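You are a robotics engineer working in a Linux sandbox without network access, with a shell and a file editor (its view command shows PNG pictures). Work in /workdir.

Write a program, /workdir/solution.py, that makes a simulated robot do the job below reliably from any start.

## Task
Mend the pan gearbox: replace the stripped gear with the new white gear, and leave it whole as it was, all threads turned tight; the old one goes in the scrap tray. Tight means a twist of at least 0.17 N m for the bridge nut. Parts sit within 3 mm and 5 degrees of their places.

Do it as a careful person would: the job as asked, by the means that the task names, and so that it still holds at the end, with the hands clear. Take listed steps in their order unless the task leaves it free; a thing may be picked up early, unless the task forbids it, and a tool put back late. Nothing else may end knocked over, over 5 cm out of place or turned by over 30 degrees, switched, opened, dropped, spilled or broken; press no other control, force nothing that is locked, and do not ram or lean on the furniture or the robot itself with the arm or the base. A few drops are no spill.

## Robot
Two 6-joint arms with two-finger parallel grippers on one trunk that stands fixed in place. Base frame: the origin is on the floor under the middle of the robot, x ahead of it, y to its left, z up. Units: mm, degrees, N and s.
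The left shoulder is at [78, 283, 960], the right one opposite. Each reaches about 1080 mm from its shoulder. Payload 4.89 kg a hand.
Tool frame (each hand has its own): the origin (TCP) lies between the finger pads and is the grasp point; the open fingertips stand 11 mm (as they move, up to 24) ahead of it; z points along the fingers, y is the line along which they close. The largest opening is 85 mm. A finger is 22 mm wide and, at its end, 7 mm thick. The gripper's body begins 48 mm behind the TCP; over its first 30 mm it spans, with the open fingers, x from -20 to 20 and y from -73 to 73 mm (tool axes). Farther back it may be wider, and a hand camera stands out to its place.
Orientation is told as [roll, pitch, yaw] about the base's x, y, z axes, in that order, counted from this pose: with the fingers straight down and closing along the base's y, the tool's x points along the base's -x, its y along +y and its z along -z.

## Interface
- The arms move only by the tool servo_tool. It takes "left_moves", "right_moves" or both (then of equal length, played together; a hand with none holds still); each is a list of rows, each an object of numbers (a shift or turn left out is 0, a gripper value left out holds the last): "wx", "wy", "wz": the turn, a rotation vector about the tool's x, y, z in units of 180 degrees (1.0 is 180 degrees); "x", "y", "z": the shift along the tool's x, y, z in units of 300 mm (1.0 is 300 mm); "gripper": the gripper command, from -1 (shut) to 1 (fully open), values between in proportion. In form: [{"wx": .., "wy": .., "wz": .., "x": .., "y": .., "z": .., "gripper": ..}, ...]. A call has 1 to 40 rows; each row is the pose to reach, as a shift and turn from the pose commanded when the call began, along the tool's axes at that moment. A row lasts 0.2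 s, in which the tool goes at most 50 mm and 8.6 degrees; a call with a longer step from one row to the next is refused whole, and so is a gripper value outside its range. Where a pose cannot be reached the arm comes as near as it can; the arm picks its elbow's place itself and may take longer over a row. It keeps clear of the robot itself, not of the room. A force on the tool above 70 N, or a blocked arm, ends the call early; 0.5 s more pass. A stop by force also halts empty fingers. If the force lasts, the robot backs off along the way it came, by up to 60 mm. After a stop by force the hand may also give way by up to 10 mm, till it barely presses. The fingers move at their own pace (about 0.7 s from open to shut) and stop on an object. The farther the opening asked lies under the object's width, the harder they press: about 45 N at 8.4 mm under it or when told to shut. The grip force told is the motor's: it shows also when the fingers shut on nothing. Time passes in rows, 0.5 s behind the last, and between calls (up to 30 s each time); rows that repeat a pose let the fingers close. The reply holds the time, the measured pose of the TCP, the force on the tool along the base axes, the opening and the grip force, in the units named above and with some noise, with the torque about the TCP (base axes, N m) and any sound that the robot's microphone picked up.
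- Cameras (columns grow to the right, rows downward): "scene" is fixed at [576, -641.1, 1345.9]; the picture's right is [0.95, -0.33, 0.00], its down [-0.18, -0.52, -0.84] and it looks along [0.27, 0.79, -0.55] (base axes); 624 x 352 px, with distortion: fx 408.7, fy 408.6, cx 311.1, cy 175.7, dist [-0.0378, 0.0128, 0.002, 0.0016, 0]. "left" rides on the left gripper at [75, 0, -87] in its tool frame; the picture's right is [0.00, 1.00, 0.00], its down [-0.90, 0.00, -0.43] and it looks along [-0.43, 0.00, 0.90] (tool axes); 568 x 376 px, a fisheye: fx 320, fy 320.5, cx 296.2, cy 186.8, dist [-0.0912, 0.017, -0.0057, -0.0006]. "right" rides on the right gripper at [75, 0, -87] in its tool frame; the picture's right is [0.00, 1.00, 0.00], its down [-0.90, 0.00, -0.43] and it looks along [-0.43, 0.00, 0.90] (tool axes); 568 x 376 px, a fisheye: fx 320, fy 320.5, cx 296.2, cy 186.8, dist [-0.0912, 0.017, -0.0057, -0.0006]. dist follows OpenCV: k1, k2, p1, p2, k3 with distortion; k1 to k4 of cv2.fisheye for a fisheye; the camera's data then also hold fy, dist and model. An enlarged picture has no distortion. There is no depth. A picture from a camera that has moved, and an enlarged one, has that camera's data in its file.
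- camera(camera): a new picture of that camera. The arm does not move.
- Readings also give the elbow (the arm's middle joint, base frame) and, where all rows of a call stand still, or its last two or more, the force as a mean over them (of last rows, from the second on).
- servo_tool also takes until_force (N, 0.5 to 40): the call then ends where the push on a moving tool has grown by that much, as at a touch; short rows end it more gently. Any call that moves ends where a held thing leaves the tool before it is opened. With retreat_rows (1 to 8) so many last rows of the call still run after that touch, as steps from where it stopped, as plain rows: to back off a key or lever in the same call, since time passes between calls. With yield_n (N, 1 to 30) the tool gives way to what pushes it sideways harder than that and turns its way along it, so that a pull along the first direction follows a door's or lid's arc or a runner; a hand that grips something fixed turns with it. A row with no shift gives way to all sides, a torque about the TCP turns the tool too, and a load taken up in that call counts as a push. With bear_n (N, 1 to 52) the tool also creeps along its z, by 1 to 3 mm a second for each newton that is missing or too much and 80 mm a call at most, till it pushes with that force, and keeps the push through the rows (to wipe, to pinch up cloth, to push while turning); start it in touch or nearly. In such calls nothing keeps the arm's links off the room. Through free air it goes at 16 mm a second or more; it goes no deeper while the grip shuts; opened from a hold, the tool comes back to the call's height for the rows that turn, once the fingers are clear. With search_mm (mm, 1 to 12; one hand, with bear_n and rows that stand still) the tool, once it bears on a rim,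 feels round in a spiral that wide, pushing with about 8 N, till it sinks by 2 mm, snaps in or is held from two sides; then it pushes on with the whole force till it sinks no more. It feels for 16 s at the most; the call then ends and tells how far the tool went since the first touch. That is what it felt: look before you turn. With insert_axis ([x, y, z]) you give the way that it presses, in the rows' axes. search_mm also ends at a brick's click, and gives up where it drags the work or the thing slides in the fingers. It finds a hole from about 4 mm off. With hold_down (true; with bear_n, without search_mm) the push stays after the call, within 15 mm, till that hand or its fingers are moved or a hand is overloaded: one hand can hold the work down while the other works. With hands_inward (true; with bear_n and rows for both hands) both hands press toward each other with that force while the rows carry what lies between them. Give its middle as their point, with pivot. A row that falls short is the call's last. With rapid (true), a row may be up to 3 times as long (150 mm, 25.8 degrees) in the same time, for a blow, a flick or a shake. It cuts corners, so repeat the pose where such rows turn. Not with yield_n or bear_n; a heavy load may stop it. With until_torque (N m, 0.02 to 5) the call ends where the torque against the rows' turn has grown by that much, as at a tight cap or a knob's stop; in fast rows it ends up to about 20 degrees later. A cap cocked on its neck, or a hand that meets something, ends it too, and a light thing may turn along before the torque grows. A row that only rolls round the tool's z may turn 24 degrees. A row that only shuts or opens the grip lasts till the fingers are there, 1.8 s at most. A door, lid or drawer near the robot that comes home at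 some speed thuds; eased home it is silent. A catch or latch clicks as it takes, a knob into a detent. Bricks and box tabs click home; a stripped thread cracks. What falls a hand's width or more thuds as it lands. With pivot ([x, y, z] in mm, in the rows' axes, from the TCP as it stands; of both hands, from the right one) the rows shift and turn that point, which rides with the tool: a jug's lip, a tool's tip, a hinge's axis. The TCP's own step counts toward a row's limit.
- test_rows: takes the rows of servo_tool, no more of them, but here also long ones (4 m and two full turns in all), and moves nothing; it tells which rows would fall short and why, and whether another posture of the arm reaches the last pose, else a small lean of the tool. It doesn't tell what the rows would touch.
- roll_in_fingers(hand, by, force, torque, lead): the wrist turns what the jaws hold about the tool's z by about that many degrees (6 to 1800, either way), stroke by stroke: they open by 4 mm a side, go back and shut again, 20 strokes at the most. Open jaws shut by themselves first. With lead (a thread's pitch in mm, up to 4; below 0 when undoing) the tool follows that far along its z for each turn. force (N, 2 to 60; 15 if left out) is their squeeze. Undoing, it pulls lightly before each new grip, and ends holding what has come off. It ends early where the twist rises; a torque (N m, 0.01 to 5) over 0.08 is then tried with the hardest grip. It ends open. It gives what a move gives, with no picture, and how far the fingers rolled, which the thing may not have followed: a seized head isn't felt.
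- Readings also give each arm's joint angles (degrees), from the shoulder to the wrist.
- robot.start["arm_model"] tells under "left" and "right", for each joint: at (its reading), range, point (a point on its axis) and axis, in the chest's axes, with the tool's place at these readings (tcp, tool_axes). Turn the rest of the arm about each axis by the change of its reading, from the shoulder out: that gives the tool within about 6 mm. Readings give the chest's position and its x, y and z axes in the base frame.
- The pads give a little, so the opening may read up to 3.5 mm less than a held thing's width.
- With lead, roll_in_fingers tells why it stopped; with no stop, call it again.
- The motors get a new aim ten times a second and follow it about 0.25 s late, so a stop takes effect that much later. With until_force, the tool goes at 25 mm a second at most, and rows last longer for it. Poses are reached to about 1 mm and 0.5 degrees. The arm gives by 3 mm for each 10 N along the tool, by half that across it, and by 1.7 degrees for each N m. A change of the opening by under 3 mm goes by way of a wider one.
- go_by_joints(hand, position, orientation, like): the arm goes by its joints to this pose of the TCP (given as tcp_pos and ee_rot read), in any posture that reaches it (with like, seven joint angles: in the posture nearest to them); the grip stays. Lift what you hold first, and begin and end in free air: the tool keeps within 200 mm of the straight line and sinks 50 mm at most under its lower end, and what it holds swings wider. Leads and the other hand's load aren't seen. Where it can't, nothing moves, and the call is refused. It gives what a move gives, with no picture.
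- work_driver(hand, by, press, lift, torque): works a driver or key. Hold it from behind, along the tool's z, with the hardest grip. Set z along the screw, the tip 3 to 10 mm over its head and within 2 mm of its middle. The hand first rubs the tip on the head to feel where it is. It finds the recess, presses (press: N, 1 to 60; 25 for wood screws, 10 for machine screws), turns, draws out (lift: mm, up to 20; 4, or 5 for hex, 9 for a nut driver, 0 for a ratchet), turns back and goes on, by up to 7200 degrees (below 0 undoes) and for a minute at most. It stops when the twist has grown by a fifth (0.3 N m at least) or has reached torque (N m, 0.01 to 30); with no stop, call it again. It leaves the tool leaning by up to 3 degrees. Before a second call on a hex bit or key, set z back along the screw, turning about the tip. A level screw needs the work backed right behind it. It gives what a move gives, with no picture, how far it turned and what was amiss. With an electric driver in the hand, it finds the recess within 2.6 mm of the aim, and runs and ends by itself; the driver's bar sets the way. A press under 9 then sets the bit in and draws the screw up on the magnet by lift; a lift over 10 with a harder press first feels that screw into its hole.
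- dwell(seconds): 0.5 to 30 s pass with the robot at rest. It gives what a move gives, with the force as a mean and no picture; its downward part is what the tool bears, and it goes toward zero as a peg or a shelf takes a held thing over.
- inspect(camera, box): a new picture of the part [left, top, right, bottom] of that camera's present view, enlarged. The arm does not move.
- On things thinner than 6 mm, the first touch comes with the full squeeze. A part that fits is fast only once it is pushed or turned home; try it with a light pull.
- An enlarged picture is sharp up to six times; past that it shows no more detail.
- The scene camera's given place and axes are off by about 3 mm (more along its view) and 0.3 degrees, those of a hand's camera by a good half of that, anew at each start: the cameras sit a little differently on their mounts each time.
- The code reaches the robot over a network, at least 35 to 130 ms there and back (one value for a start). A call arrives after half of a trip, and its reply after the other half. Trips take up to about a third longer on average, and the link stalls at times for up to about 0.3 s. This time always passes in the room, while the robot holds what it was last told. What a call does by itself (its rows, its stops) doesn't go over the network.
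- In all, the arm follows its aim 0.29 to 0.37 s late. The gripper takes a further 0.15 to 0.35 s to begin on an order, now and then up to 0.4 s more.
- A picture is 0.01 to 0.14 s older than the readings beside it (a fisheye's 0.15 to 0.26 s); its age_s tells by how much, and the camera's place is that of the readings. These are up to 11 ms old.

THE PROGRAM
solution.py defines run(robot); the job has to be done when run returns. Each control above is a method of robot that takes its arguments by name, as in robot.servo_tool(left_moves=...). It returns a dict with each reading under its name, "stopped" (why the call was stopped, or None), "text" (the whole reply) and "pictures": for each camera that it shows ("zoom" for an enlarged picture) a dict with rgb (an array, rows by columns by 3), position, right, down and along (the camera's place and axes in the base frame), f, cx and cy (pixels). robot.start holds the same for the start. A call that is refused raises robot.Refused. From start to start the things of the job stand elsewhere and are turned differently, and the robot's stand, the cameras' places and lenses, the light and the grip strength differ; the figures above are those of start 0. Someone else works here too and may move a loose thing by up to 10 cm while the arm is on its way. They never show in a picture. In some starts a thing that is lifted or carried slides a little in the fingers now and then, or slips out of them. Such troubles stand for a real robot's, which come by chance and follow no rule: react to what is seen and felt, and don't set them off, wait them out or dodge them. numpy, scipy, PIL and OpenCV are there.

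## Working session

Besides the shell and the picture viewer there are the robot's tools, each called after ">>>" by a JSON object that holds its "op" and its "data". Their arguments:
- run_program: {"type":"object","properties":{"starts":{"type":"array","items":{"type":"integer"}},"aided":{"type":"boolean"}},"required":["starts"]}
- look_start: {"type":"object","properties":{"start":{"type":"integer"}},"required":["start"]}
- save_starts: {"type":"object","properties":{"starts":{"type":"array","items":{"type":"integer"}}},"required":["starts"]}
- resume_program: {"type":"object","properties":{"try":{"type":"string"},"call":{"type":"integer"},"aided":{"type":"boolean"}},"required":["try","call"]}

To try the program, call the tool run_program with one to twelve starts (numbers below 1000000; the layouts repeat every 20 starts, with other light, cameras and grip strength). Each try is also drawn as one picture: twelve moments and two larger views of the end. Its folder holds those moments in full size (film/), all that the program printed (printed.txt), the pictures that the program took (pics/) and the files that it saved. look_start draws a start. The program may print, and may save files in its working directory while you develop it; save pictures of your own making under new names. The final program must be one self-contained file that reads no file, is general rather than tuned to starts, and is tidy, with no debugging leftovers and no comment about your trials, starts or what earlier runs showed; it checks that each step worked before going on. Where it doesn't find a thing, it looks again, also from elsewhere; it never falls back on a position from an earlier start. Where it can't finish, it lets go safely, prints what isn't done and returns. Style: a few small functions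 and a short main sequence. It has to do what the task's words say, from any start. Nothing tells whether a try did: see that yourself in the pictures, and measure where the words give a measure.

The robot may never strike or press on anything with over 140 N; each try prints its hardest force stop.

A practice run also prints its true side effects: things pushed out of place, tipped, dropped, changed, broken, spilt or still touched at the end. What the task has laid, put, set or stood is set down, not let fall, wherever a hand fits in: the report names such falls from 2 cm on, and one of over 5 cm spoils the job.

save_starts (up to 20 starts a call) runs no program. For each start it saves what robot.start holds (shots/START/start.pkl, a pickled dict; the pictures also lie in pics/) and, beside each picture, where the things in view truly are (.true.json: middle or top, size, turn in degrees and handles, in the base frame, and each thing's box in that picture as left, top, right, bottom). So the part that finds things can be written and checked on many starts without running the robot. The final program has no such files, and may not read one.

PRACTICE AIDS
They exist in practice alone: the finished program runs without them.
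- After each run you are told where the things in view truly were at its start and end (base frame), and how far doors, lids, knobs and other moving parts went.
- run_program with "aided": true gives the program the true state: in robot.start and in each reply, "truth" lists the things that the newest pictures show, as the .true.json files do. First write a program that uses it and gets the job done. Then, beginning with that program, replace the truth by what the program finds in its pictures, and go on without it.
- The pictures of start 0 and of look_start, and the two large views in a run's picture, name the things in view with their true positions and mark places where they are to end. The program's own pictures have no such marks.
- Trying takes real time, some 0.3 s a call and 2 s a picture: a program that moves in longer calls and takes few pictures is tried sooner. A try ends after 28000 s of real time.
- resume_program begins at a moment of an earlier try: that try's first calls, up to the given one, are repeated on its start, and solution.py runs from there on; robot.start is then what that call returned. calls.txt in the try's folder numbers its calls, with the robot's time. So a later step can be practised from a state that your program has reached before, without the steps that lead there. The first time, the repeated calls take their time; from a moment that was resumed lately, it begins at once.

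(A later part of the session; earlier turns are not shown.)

View /tmp/all0.png

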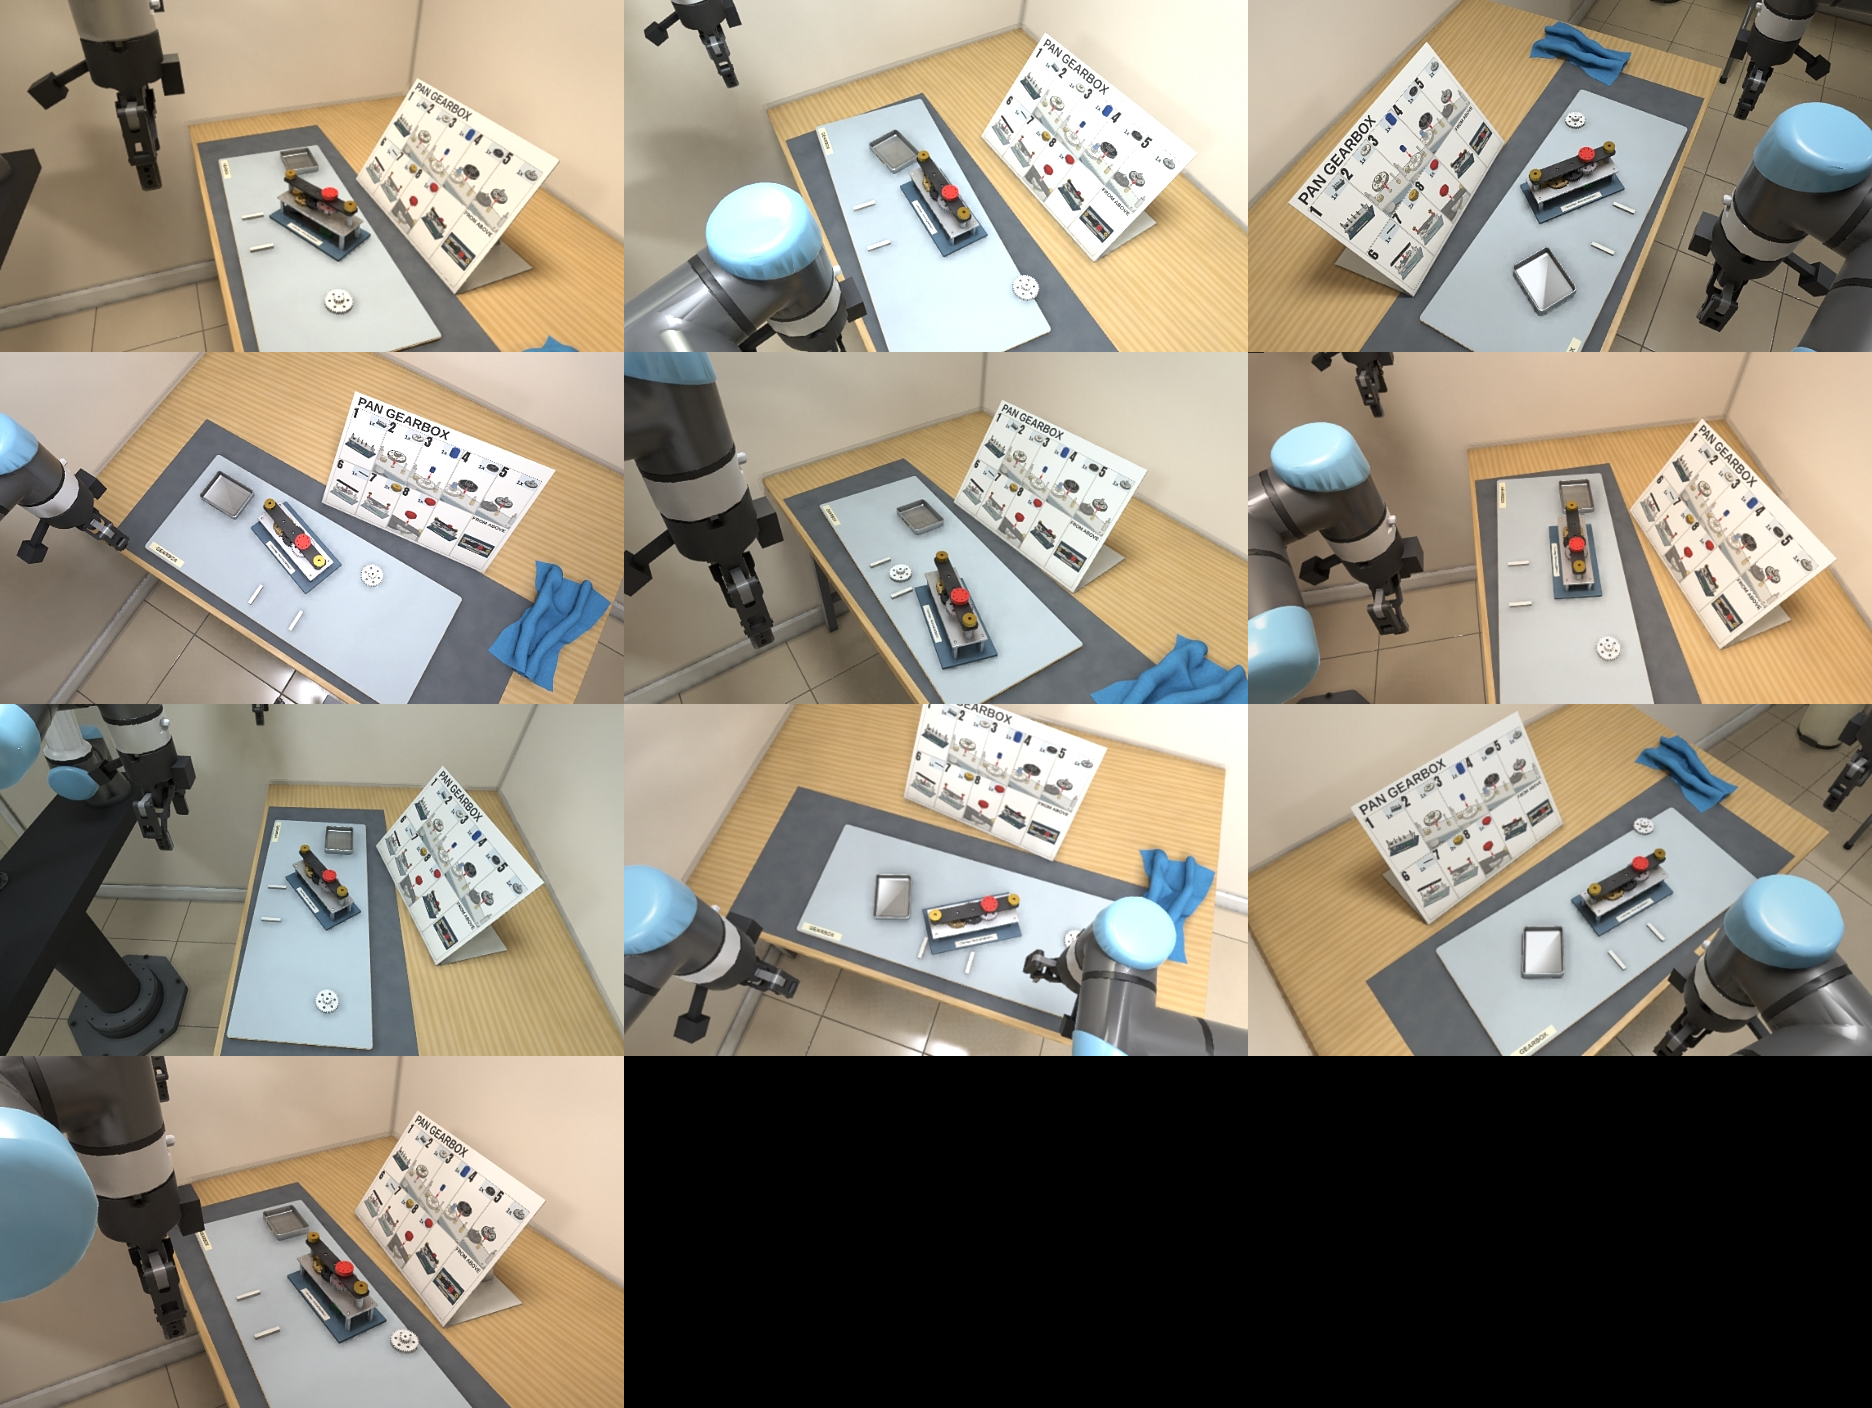

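```bash
cd /workdir; mkdir -p dev; cat > dev/lib0.py <<'E'
import numpy as np, cv2, pickle
from scipy.spatial.transform import Rotation as Rot
DOWN=np.diag([-1.,1.,-1.])
def rot(yaw=0,pitch=0,roll=0):
    return Rot.from_euler('xyz',[roll,pitch,yaw],degrees=True).as_matrix()@DOWN
class Arm:
    def __init__(s,robot,side):
        s.robot,s.side,s.r=robot,side,robot.start
    def get(s,k): return np.array(s.r[f'{s.side}_{k}'])
    @property
    def p(s): return s.get('tcp_pos')
    @property
    def R(s):
        a=s.get('ee_rot'); return rot(a[2],a[1],a[0])
    def servo(s,rows,**kw):
        s.r=s.robot.servo_tool(**{s.side+'_moves':rows},**kw); return s.r
    def rows(s,p,R=None,grip=None,step=45,hold=0):
        R0=s.R; d=R0.T@(np.array(p,float)-s.p)
        w=np.zeros(3) if R is None else Rot.from_matrix(R0.T@R).as_rotvec(degrees=True)
        n=int(max(1,np.ceil(np.linalg.norm(d)/step),np.ceil(np.linalg.norm(w)/8)))
        rows=[]
        for i in list(range(1,n+1))+[n]*hold:
            r=dict(zip(['x','y','z','wx','wy','wz'],map(float,np.r_[d/300,w/180]*i/n)))
            if grip is not None: r['gripper']=grip/42.5-1
            rows.append(r)
        return rows
    def go(s,p,R=None,grip=None,step=45,hold=0,**kw):
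        return s.servo(s.rows(p,R,grip,step,hold),**kw)
    def show(s,tag=''):
        print(tag,'t',s.r['time'],'p',s.p,'rot',s.get('ee_rot'),'F',s.get('wrist_force'),'T',s.get('torque'),'open',s.get('opening'),s.get('finger_force'),'stop',s.r['stopped'])
E
cat dev/lib0.py > solution.py; cat >> solution.py <<'E'
def run(robot):
    a=Arm(robot,'right')
    print(robot.start.get('truth'))
    r=robot.inspect(camera='scene',box=[320,30,470,140]); print(r['text'], r.keys())
    r=robot.inspect(camera='scene',box=[420,70,570,180])
    r=robot.inspect(camera='scene',box=[320,95,450,200])
    r=robot.inspect(camera='scene',box=[410,125,540,230])
    r=robot.inspect(camera='scene',box=[235,135,355,250])
    a.go([880,-10,1020],rot(0,-25)); print(a.r['text'],a.r['pictures'].keys())
    robot.camera(camera='right')
    a.go([720,60,860],rot(-18,-45)); a.show()
    r=robot.camera(camera='right')
    r=robot.inspect(camera='right',box=[140,80,450,290])
    print({k:v for k,v in r['pictures']['zoom'].items() if k!='rgb'},r['pictures']['zoom']['rgb'].shape)
    print(r.get('truth'))
E
```

```text
(no output)
```

>>> {"op": "run_program", "data": {"starts": [3], "aided": true}}

```text
start 3: the program ran to its end; ended at 5 s after 10 calls; force stops 0; side effects: none; picture: runs/002_start3/film.png
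truly, at the start (base frame, mm): gearbox frame middle [825.0, 43.0, 800.0], turned -108.0 degrees; white gear middle [859.0, -145.0, 758.0], turned -82.0 degrees; black gear middle [826.0, 46.0, 824.0], turned -108.0 degrees; output gear middle [815.0, 14.0, 838.0], turned -108.0 degrees; gearbox bridge middle [825.0, 43.0, 842.0], turned -108.0 degrees; bridge nut middle [852.0, 124.0, 851.0], turned -108.0 degrees; bridge nut middle [798.0, -37.0, 851.0], turned -108.0 degrees; turntable hub middle [815.0, 14.0, 853.0], turned -108.0 degrees; stripped gear middle [837.0, 78.0, 815.0], turned -108.0 degrees; scrap top [846.0, 257.0, 753.0], turned -90.0 degrees; scrap tray middle [846.0, 257.0, 759.0], turned -90.0 degrees; gearbox project board middle [779.0, 2.0, 748.0], turned -90.0 degrees
truly, at the end (base frame, mm): gearbox frame middle [825.0, 43.0, 800.0], turned -108.0 degrees; white gear middle [859.0, -145.0, 758.0], turned -82.0 degrees; spacer collar middle [837.0, 78.0, 831.0], turned -108.0 degrees; black gear middle [826.0, 46.0, 824.0], turned -108.0 degrees; output gear middle [815.0, 14.0, 838.0], turned -108.0 degrees; gearbox bridge middle [825.0, 43.0, 842.0], turned -108.0 degrees; bridge nut middle [852.0, 124.0, 851.0], turned -108.0 degrees; bridge nut middle [798.0, -37.0, 851.0], turned -108.0 degrees; turntable hub middle [815.0, 14.0, 853.0], turned -108.0 degrees; stripped gear middle [837.0, 78.0, 815.0], turned -108.0 degrees; scrap top [846.0, 257.0, 753.0], turned -90.0 degrees; gearbox project board middle [779.0, 2.0, 748.0], turned -90.0 degrees; scrap tray middle [846.0, 257.0, 759.0], turned -90.0 degrees; leaflet middle [1077.0, -146.0, 873.0], turned -83.0 degrees
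t joints allow a turn about the tool's z of: [150.0, -190.0]
chest position: [-0.1, 0.2, 960.3]
chest axes: [[1.0, 0.0001, 0.0001], [-0.0001, 1.0, -0.0001], [-0.0001, 0.0001, 1.0]] dict_keys([])
 t 5.1 p [718.2  61.1 859.5] rot [  0.4 -45.3 -18.4] F [-0.4 -0.2  0.1] T [-0.02 -0.01  0.  ] open 85.0 0.1 stop None
{'position': array([610. ,  97. , 866.6]), 'right': array([0.3122, 0.95  , 0.0029]), 'down': array([ 0.3137, -0.106 ,  0.9436]), 'along': array([ 0.8967, -0.2937, -0.3312]), 'f': 496.4, 'cx': 286.6, 'cy': 287.5, 'age_s': 0.245} (568, 568, 3)
[{'name': 'gearbox frame', 'centre': [825.0, 43.0, 800.0], 'size': [210.0, 110.0, 102.0], 'yaw': -108.0, 'tilt': 0, 'foot_top_z': [749.0, 851.0]}, {'name': 'white gear', 'centre': [859.0, -145.0, 758.0], 'size': [49.0, 48.0, 18.0], 'yaw': -82.0, 'tilt': 0, 'foot_top_z': [749.0, 767.0]}, {'name': 'spacer collar', 'centre': [837.0, 78.0, 831.0], 'size': [13.0, 12.0, 15.0], 'yaw': -108.0, 'tilt': 0, 'foot_top_z': [824.0, 838.0]}, {'name': 'black gear', 'centre': [826.0, 46.0, 824.0], 'size': [49.0, 48.0, 18.0], 'yaw': -108.0, 'tilt': 0, 'foot_top_z': [815.0, 833.0]}, {'name': 'output gear', 'centre': [815.0, 14.0, 838.0], 'size': [49.0, 48.0, 29.0], 'yaw': -108.0, 'tilt': 0, 'foot_top_z': [824.0, 853.0]}, {'name': 'gearbox bridge', 'centre': [825.0, 43.0, 842.0], 'size': [194.0, 30.0, 5.0], 'yaw': -108.0, 'tilt': 0, 'foot_top_z': [839.0, 844.0]}, {'name': 'bridge nut', 'centre': [852.0, 124.0, 851.0], 'size': [25.0, 25.0, 14.0], 'yaw': -108.0, 'tilt': 0, 'foot_top_z': [844.0, 858.0]}, {'name': 'bridge nut', 'centre': [798.0, -37.0, 851.0], 'size': [25.0, 25.0, 14.0], 'yaw': -108.0, 'tilt': 0, 'foot_top_z': [844.0, 858.0]}, {'name': 'turntable hub', 'centre': [815.0, 14.0, 853.0], 'size': [34.0, 34.0, 16.0], 'yaw': -108.0, 'tilt':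 0, 'foot_top_z': [845.0, 861.0]}, {'name': 'stripped gear', 'centre': [837.0, 78.0, 815.0], 'size': [49.0, 48.0, 18.0], 'yaw': -108.0, 'tilt': 0, 'foot_top_z': [806.0, 824.0]}, {'name': 'scrap', 'top': [846.0, 257.0, 753.0], 'size': [104.0, 79.0], 'yaw': -90.0}, {'name': 'gearbox project board', 'centre': [779.0, 2.0, 748.0], 'size': [700.0, 300.0, 17.0], 'yaw': -90.0, 'tilt': 0, 'foot_top_z': [740.0, 757.0]}, {'name': 'scrap tray', 'centre': [846.0, 257.0, 759.0], 'size': [110.0, 85.0, 20.0], 'yaw': -90.0, 'tilt': 0, 'foot_top_z': [749.0, 769.0]}, {'name': 'leaflet', 'centre': [1077.0, -146.0, 873.0], 'size': [420.0, 193.0, 265.0], 'yaw': -83.0, 'tilt': 0, 'foot_top_z': [740.0, 1005.0]}]
```

```bash
cd /workdir; ls -R runs/002_start3; cat runs/002_start3/printed.txt | cut -c1-400; cat runs/002_start3/calls.txt | cut -c1-200; cat > dev/mont.py <<'E'
import sys
from PIL import Image,ImageDraw
out,cols=sys.argv[1],int(sys.argv[2]); fs=sys.argv[3:]
ims=[Image.open(f).convert('RGB') for f in fs]
w=max(i.width for i in ims);h=max(i.height for i in ims)
W=Image.new('RGB',(w*cols,h*((len(ims)+cols-1)//cols)))
for i,im in enumerate(ims):
    ImageDraw.Draw(im).text((2,2),fs[i][-40:],fill=(255,0,255)); W.paste(im,(w*(i%cols),h*(i//cols)))
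if W.width>1800: W=W.resize((1800,W.height*1800//W.width),Image.LANCZOS)
W.save(out)
E
python3 dev/mont.py /tmp/m.png 3 runs/002_start3/pics/00[1-9]*.png runs/002_start3/pics/01*.png
```

```text
runs/002_start3:
calls.txt
film
film.png
pics
printed.txt
solution.py

runs/002_start3/film:
00_0s.png
01_0s.png
02_0s.png
03_5s.png
04_5s.png
05_5s.png
06_5s.png
07_5s.png
08_5s.png
09_5s.png
10_5s.png
11_5s.png

runs/002_start3/pics:
000_left.json
000_left.png
000_right.json
000_right.png
000_scene.json
000_scene.png
001_zoom.json
001_zoom.png
002_zoom.json
002_zoom.png
003_zoom.json
003_zoom.png
004_zoom.json
004_zoom.png
005_zoom.json
005_zoom.png
007_right.json
007_right.png
010_right.json
010_right.png
011_zoom.json
011_zoom.png
[{'name': 'gearbox frame', 'centre': [825.0, 43.0, 800.0], 'size': [210.0, 110.0, 102.0], 'yaw': -108.0, 'tilt': 0, 'foot_top_z': [749.0, 851.0]}, {'name': 'white gear', 'centre': [859.0, -145.0, 758.0], 'size': [49.0, 48.0, 18.0], 'yaw': -82.0, 'tilt': 0, 'foot_top_z': [749.0, 767.0]}, {'name': 'black gear', 'centre': [826.0, 46.0, 824.0], 'size': [49.0, 48.0, 18.0], 'yaw': -108.0, 'tilt': 0, 'fo
3.14 times; it has an f, cx and cy of its own dict_keys(['stopped', 'text', '3.14 times; it has an f, cx and cy of its own', 'truth', 'pictures'])
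time: 3.1
left_tcp_pos: [595.5, 271.7, 1071.5]
left_ee_rot: [0.0, 0.0, 0.0]
left_wrist_force: [0.2, 0.0, 0.0]
left_torque: [0.01, -0.02, 0.0]
left_opening: 85.4
left_finger_force: 0.1
left_joint angles: [1.5, 7.2, 0.0, 92.8, 100.0, 90.0, 1.5]
left_elbow: [112.0, 412.3, 1381.0]
right_tcp_pos: [880.1, -10.5, 1020.7]
right_ee_rot: [0.0, -24.8, 0.0]
right_wrist_force: [0.1, -0.5, 0.1]
right_torque: [-0.01, 0.02, 0.01]
right_opening: 85.0
right_finger_force: 0.2
right_joint angles: [20.3, 51.6, 0.0, 41.7, 116.8, 98.4, 18.6]
right_elbow: [369.7, -297.6, 1224.6]
right joints allow a turn about the tool's z of: [150.0, -190.0]
chest position: [-0.1, 0.2, 960.3]
chest axes: [[1.0, 0.0001, 0.0001], [-0.0001, 1.0, -0.0001], [-0.0001, 0.0001, 1.0]] dict_keys([])
 t 5.1 p [718.2  61.1 859.5] rot [  0.4 -45.3 -18.4] F [-0.4 -0.2  0.1] T [-0.02 -0.01  0.  ] open 85.0 0.1 stop None
{'position': array([610. ,  97. , 866.6]), 'right': array([0.3122, 0.95  , 0.0029]), 'down': array([ 0.3137, -0.106 ,  0.9436]), 'along': array([ 0.8967, -0.2937, -0.3312]), 'f': 496.4, 'cx': 286.6, 'cy': 287.5, 'age_s': 0.245} (568, 568, 3)
[{'name': 'gearbox frame', 'centre': [825.0, 43.0, 800.0], 'size': [210.0, 110.0, 102.0], 'yaw': -108.0, 'tilt': 0, 'foot_top_z': [749.0, 851.0]}, {'name': 'white gear', 'centre': [859.0, -145.0, 758.0], 'size': [49.0, 48.0, 18.0], 'yaw': -82.0, 'tilt': 0, 'foot_top_z': [749.0, 767.0]}, {'name': 'spacer collar', 'centre': [837.0, 78.0, 831.0], 'size': [13.0, 12.0, 15.0], 'yaw': -108.0, 'tilt': 0, 
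1 0.1 s inspect
2 0.2 s inspect
3 0.4 s inspect
4 0.5 s inspect
5 0.6 s inspect
6 3.1 s servo_tool
7 3.2 s camera
8 5.1 s servo_tool
9 5.2 s camera
10 5.3 s inspect
```

View /tmp/m.png

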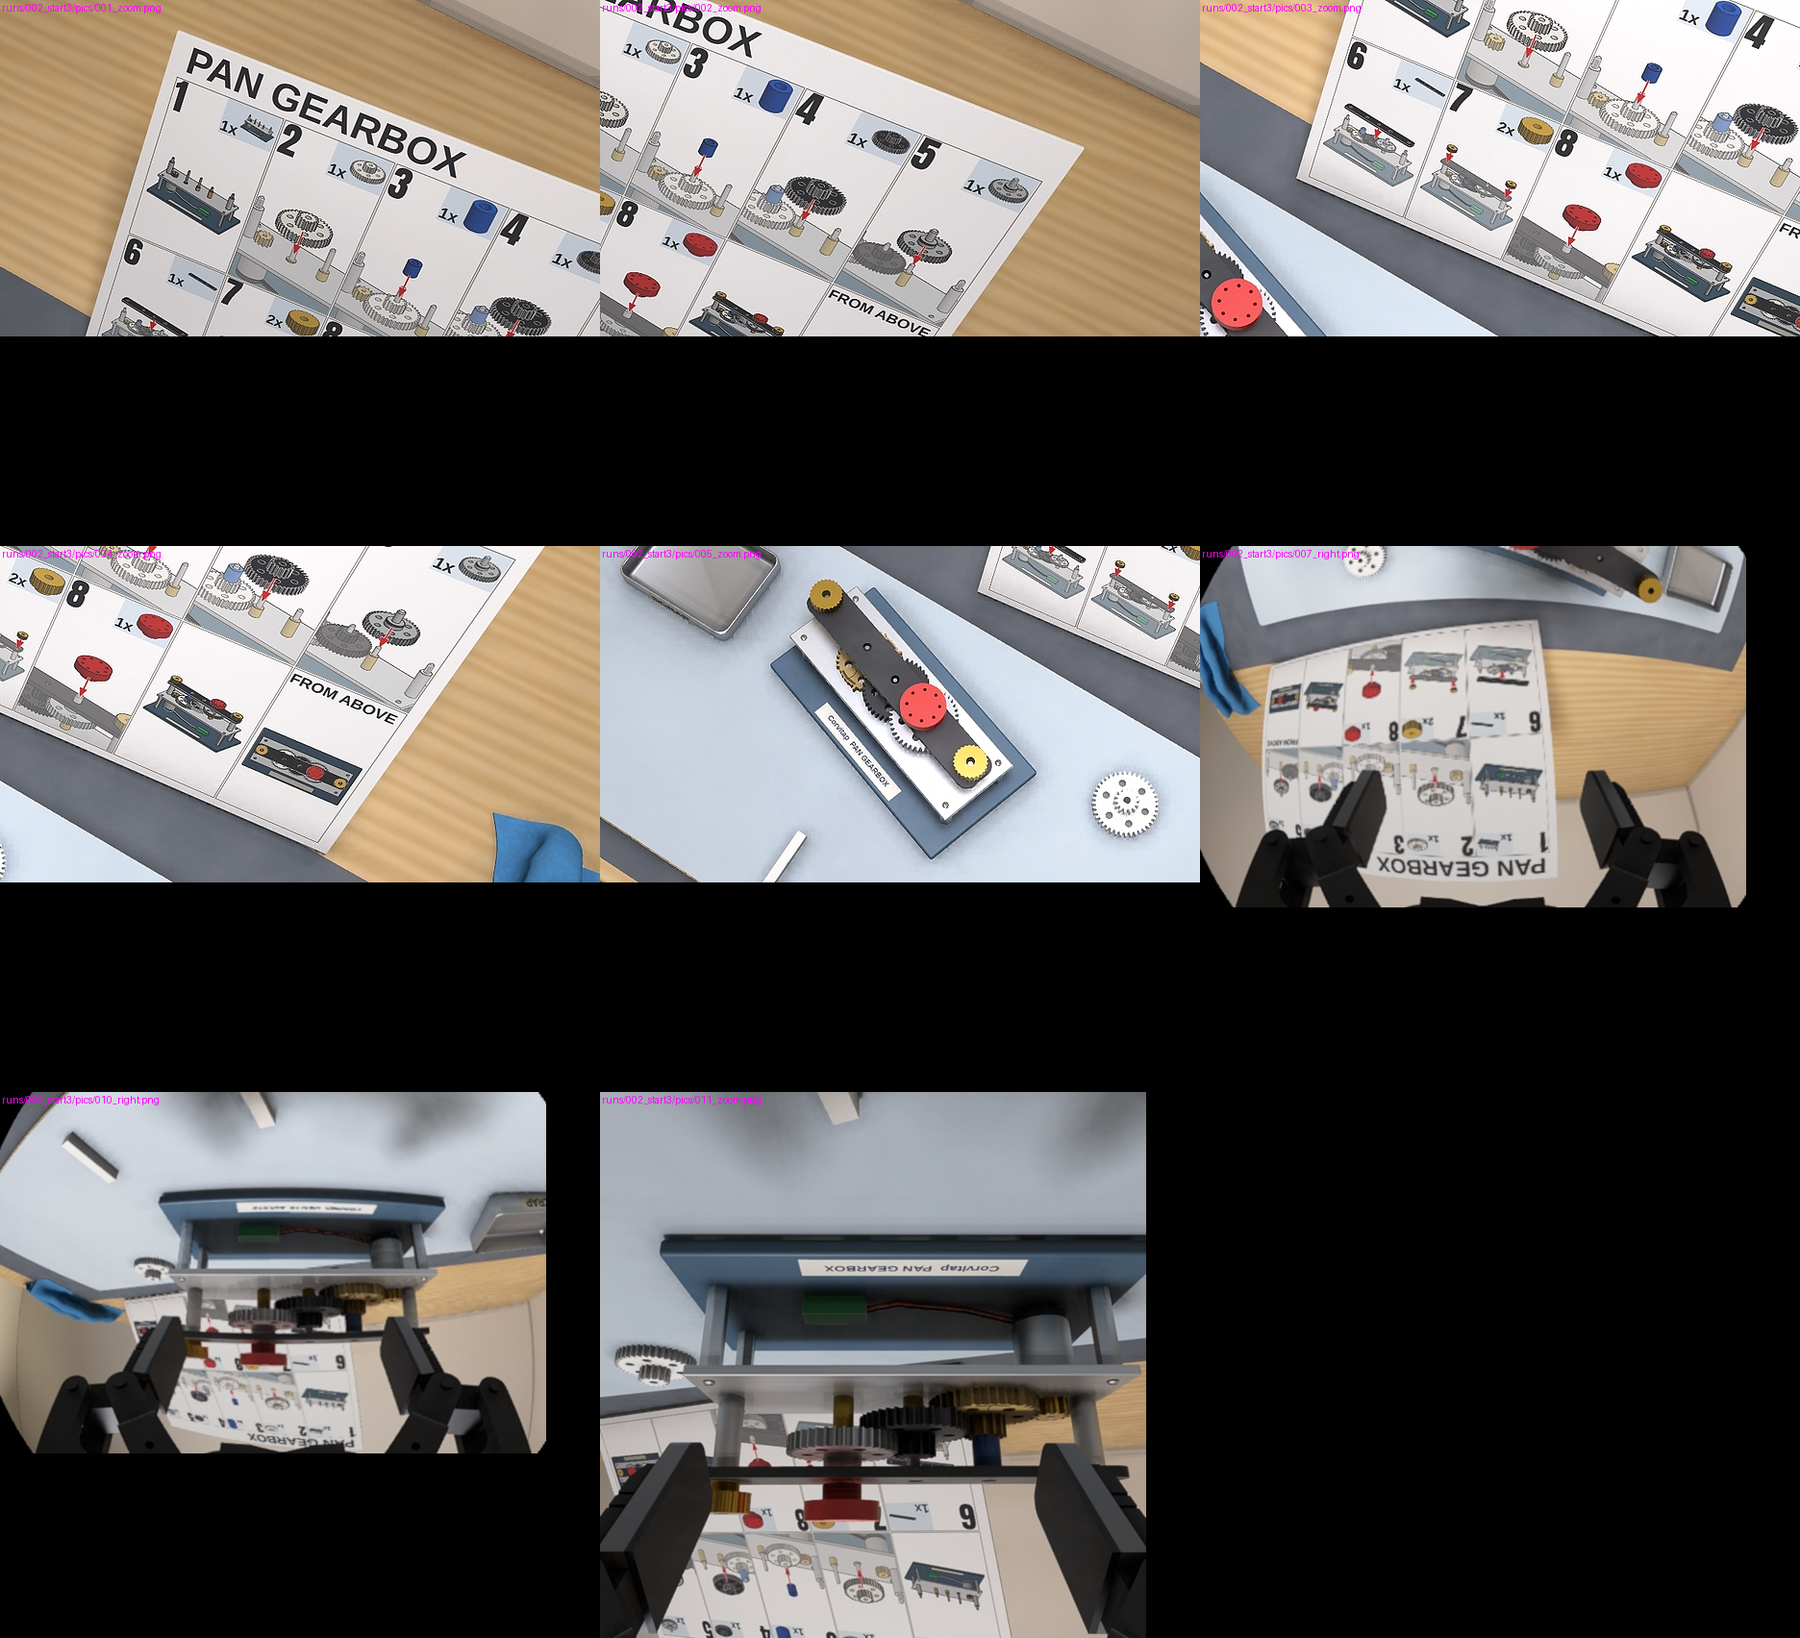

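```bash
cd /workdir; cat dev/lib0.py > solution.py; cat >> solution.py <<'E'
def run(robot):
    a=Arm(robot,'right')
    a.go([900,-120,1030],rot(7,-20)); 
    robot.camera(camera='right')
    for y in (105,180):
      for x in (130,200,270,340):
        r=robot.inspect(camera='right',box=[x,y,x+105,y+105]); print(r['text'],{k:v for k,v in r['pictures']['zoom'].items() if k!='rgb'})
    a.go([720,60,900],rot(-18,-45)); a.show()
    a.go([740,70,870],rot(-18,-62)); a.show()
    r=robot.camera(camera='right')
    for x in (90,200,280,380):
        r=robot.inspect(camera='right',box=[x,110,x+130,240])
E
```

```text
(no output)
```

>>> {"op": "run_program", "data": {"starts": [3], "aided": true}}

```text
start 3: the program ran to its end; ended at 8 s after 17 calls; force stops 0; side effects: none; picture: runs/003_start3/film.png
truly, at the start (base frame, mm): gearbox frame middle [825.0, 43.0, 800.0], turned -108.0 degrees; white gear middle [859.0, -145.0, 758.0], turned -82.0 degrees; black gear middle [826.0, 46.0, 824.0], turned -108.0 degrees; output gear middle [815.0, 14.0, 838.0], turned -108.0 degrees; gearbox bridge middle [825.0, 43.0, 842.0], turned -108.0 degrees; bridge nut middle [852.0, 124.0, 851.0], turned -108.0 degrees; bridge nut middle [798.0, -37.0, 851.0], turned -108.0 degrees; turntable hub middle [815.0, 14.0, 853.0], turned -108.0 degrees; stripped gear middle [837.0, 78.0, 815.0], turned -108.0 degrees; scrap top [846.0, 257.0, 753.0], turned -90.0 degrees; scrap tray middle [846.0, 257.0, 759.0], turned -90.0 degrees; gearbox project board middle [779.0, 2.0, 748.0], turned -90.0 degrees
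truly, at the end (base frame, mm): gearbox frame middle [825.0, 43.0, 800.0], turned -108.0 degrees; white gear middle [859.0, -145.0, 758.0], turned -82.0 degrees; spacer collar middle [837.0, 78.0, 831.0], turned -108.0 degrees; black gear middle [826.0, 46.0, 824.0], turned -108.0 degrees; output gear middle [815.0, 14.0, 838.0], turned -108.0 degrees; gearbox bridge middle [825.0, 43.0, 842.0], turned -108.0 degrees; bridge nut middle [852.0, 124.0, 851.0], turned -108.0 degrees; bridge nut middle [798.0, -37.0, 851.0], turned -108.0 degrees; turntable hub middle [815.0, 14.0, 853.0], turned -108.0 degrees; stripped gear middle [837.0, 78.0, 815.0], turned -108.0 degrees; scrap top [846.0, 257.0, 753.0], turned -90.0 degrees; gearbox project board middle [779.0, 2.0, 748.0], turned -90.0 degrees; scrap tray middle [846.0, 257.0, 759.0], turned -90.0 degrees; leaflet middle [1077.0, -146.0, 873.0], turned -83.0 degrees
4.28 times; it has an f, cx and cy of its own {'position': array([ 802. , -132.4, 1086.1]), 'right': array([-0.1168,  0.9932, -0.0033]), 'down': array([0.7007, 0.0848, 0.7084]), 'along': array([ 0.7038,  0.0804, -0.7058]), 'f': 1368.5, 'cx': 834.3, 'cy': 432.7, 'age_s': 0.252}
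5.07 times; it has an f, cx and cy of its own {'position': array([ 801.7, -132.2, 1086.6]), 'right': array([-0.1167,  0.9932, -0.0031]), 'down': array([0.6996, 0.0845, 0.7094]), 'along': array([ 0.7048,  0.0807, -0.7047]), 'f': 1621.6, 'cx': 522.2, 'cy': 444.3, 'age_s': 0.252}
5.15 times; it has an f, cx and cy of its own {'position': array([ 801.9, -132.2, 1086.8]), 'right': array([-0.1167,  0.9932, -0.003 ]), 'down': array([0.6993, 0.0843, 0.7097]), 'along': array([ 0.7051,  0.0808, -0.7044]), 'f': 1646.8, 'cx': 138.8, 'cy': 444.6, 'age_s': 0.252}
4.52 times; it has an f, cx and cy of its own {'position': array([ 801.9, -132.2, 1086.9]), 'right': array([-0.1166,  0.9932, -0.003 ]), 'down': array([0.6994, 0.0842, 0.7097]), 'along': array([ 0.7051,  0.0808, -0.7045]), 'f': 1446.3, 'cx': -199.9, 'cy': 436.6, 'age_s': 0.243}
4.17 times; it has an f, cx and cy of its own {'position': array([ 801.8, -132.2, 1086.9]), 'right': array([-0.1166,  0.9932, -0.003 ]), 'down': array([0.6994, 0.0842, 0.7097]), 'along': array([ 0.7051,  0.0808, -0.7045]), 'f': 1335.5, 'cx': 827.4, 'cy': 55.9, 'age_s': 0.243}
5.00 times; it has an f, cx and cy of its own {'position': array([ 801.9, -132.2, 1086.8]), 'right': array([-0.1166,  0.9932, -0.003 ]), 'down': array([0.6994, 0.0843, 0.7097]), 'along': array([ 0.7051,  0.0808, -0.7045]), 'f': 1599.2, 'cx': 522.1, 'cy': 35.2, 'age_s': 0.234}
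5.07 times; it has an f, cx and cy of its own {'position': array([ 801.9, -132.2, 1086.8]), 'right': array([-0.1166,  0.9932, -0.003 ]), 'down': array([0.6994, 0.0842, 0.7097]), 'along': array([ 0.7051,  0.0808, -0.7045]), 'f': 1621.6, 'cx': 139.3, 'cy': 35.3, 'age_s': 0.234}
4.43 times; it has an f, cx and cy of its own {'position': array([ 801.8, -132.2, 1086.8]), 'right': array([-0.1166,  0.9932, -0.003 ]), 'down': array([0.6994, 0.0842, 0.7097]), 'along': array([ 0.7051,  0.0807, -0.7045]), 'f': 1417.3, 'cx': -195.9, 'cy': 48.5, 'age_s': 0.224}
 t 5.8 p [717.9  59.8 899.6] rot [  0.3 -45.4 -17.9] F [-1.1  0.2  0.3] T [-0.03  0.04 -0.02] open 85.0 0.1 stop None
 t 7.1 p [741.3  69.8 870.9] rot [  0.5 -61.6 -18.6] F [-0.1  0.2 -0.2] T [ 0.01 -0.01 -0.01] open 85.0 0.1 stop None
```

```bash
cd /workdir; d=$(ls -d runs/* | tail -1); ls $d/pics; cat $d/printed.txt; sed -i 's/ims=\[Image.open(f).convert(.RGB.) for f in fs\]/import os\nims=[Image.open(f).convert("RGB").rotate(int(os.environ.get("ROT",0))) for f in fs]/' dev/mont.py; ROT=180 python3 dev/mont.py /tmp/m.png 3 $(ls $d/pics/*zoom.png | head -8);  ROT=180 python3 dev/mont.py /tmp/m2.png 2 $(ls -r $d/pics/*zoom.png | head -4)
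```

```text
000_left.json
000_left.png
000_right.json
000_right.png
000_scene.json
000_scene.png
002_right.json
002_right.png
003_zoom.json
003_zoom.png
004_zoom.json
004_zoom.png
005_zoom.json
005_zoom.png
006_zoom.json
006_zoom.png
007_zoom.json
007_zoom.png
008_zoom.json
008_zoom.png
009_zoom.json
009_zoom.png
010_zoom.json
010_zoom.png
014_right.json
014_right.png
015_zoom.json
015_zoom.png
016_zoom.json
016_zoom.png
017_zoom.json
017_zoom.png
018_zoom.json
018_zoom.png
4.28 times; it has an f, cx and cy of its own {'position': array([ 802. , -132.4, 1086.1]), 'right': array([-0.1168,  0.9932, -0.0033]), 'down': array([0.7007, 0.0848, 0.7084]), 'along': array([ 0.7038,  0.0804, -0.7058]), 'f': 1368.5, 'cx': 834.3, 'cy': 432.7, 'age_s': 0.252}
5.07 times; it has an f, cx and cy of its own {'position': array([ 801.7, -132.2, 1086.6]), 'right': array([-0.1167,  0.9932, -0.0031]), 'down': array([0.6996, 0.0845, 0.7094]), 'along': array([ 0.7048,  0.0807, -0.7047]), 'f': 1621.6, 'cx': 522.2, 'cy': 444.3, 'age_s': 0.252}
5.15 times; it has an f, cx and cy of its own {'position': array([ 801.9, -132.2, 1086.8]), 'right': array([-0.1167,  0.9932, -0.003 ]), 'down': array([0.6993, 0.0843, 0.7097]), 'along': array([ 0.7051,  0.0808, -0.7044]), 'f': 1646.8, 'cx': 138.8, 'cy': 444.6, 'age_s': 0.252}
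4.52 times; it has an f, cx and cy of its own {'position': array([ 801.9, -132.2, 1086.9]), 'right': array([-0.1166,  0.9932, -0.003 ]), 'down': array([0.6994, 0.0842, 0.7097]), 'along': array([ 0.7051,  0.0808, -0.7045]), 'f': 1446.3, 'cx': -199.9, 'cy': 436.6, 'age_s': 0.243}
4.17 times; it has an f, cx and cy of its own {'position': array([ 801.8, -132.2, 1086.9]), 'right': array([-0.1166,  0.9932, -0.003 ]), 'down': array([0.6994, 0.0842, 0.7097]), 'along': array([ 0.7051,  0.0808, -0.7045]), 'f': 1335.5, 'cx': 827.4, 'cy': 55.9, 'age_s': 0.243}
5.00 times; it has an f, cx and cy of its own {'position': array([ 801.9, -132.2, 1086.8]), 'right': array([-0.1166,  0.9932, -0.003 ]), 'down': array([0.6994, 0.0843, 0.7097]), 'along': array([ 0.7051,  0.0808, -0.7045]), 'f': 1599.2, 'cx': 522.1, 'cy': 35.2, 'age_s': 0.234}
5.07 times; it has an f, cx and cy of its own {'position': array([ 801.9, -132.2, 1086.8]), 'right': array([-0.1166,  0.9932, -0.003 ]), 'down': array([0.6994, 0.0842, 0.7097]), 'along': array([ 0.7051,  0.0808, -0.7045]), 'f': 1621.6, 'cx': 139.3, 'cy': 35.3, 'age_s': 0.234}
4.43 times; it has an f, cx and cy of its own {'position': array([ 801.8, -132.2, 1086.8]), 'right': array([-0.1166,  0.9932, -0.003 ]), 'down': array([0.6994, 0.0842, 0.7097]), 'along': array([ 0.7051,  0.0807, -0.7045]), 'f': 1417.3, 'cx': -195.9, 'cy': 48.5, 'age_s': 0.224}
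 t 5.8 p [717.9  59.8 899.6] rot [  0.3 -45.4 -17.9] F [-1.1  0.2  0.3] T [-0.03  0.04 -0.02] open 85.0 0.1 stop None
 t 7.1 p [741.3  69.8 870.9] rot [  0.5 -61.6 -18.6] F [-0.1  0.2 -0.2] T [ 0.01 -0.01 -0.01] open 85.0 0.1 stop None
```

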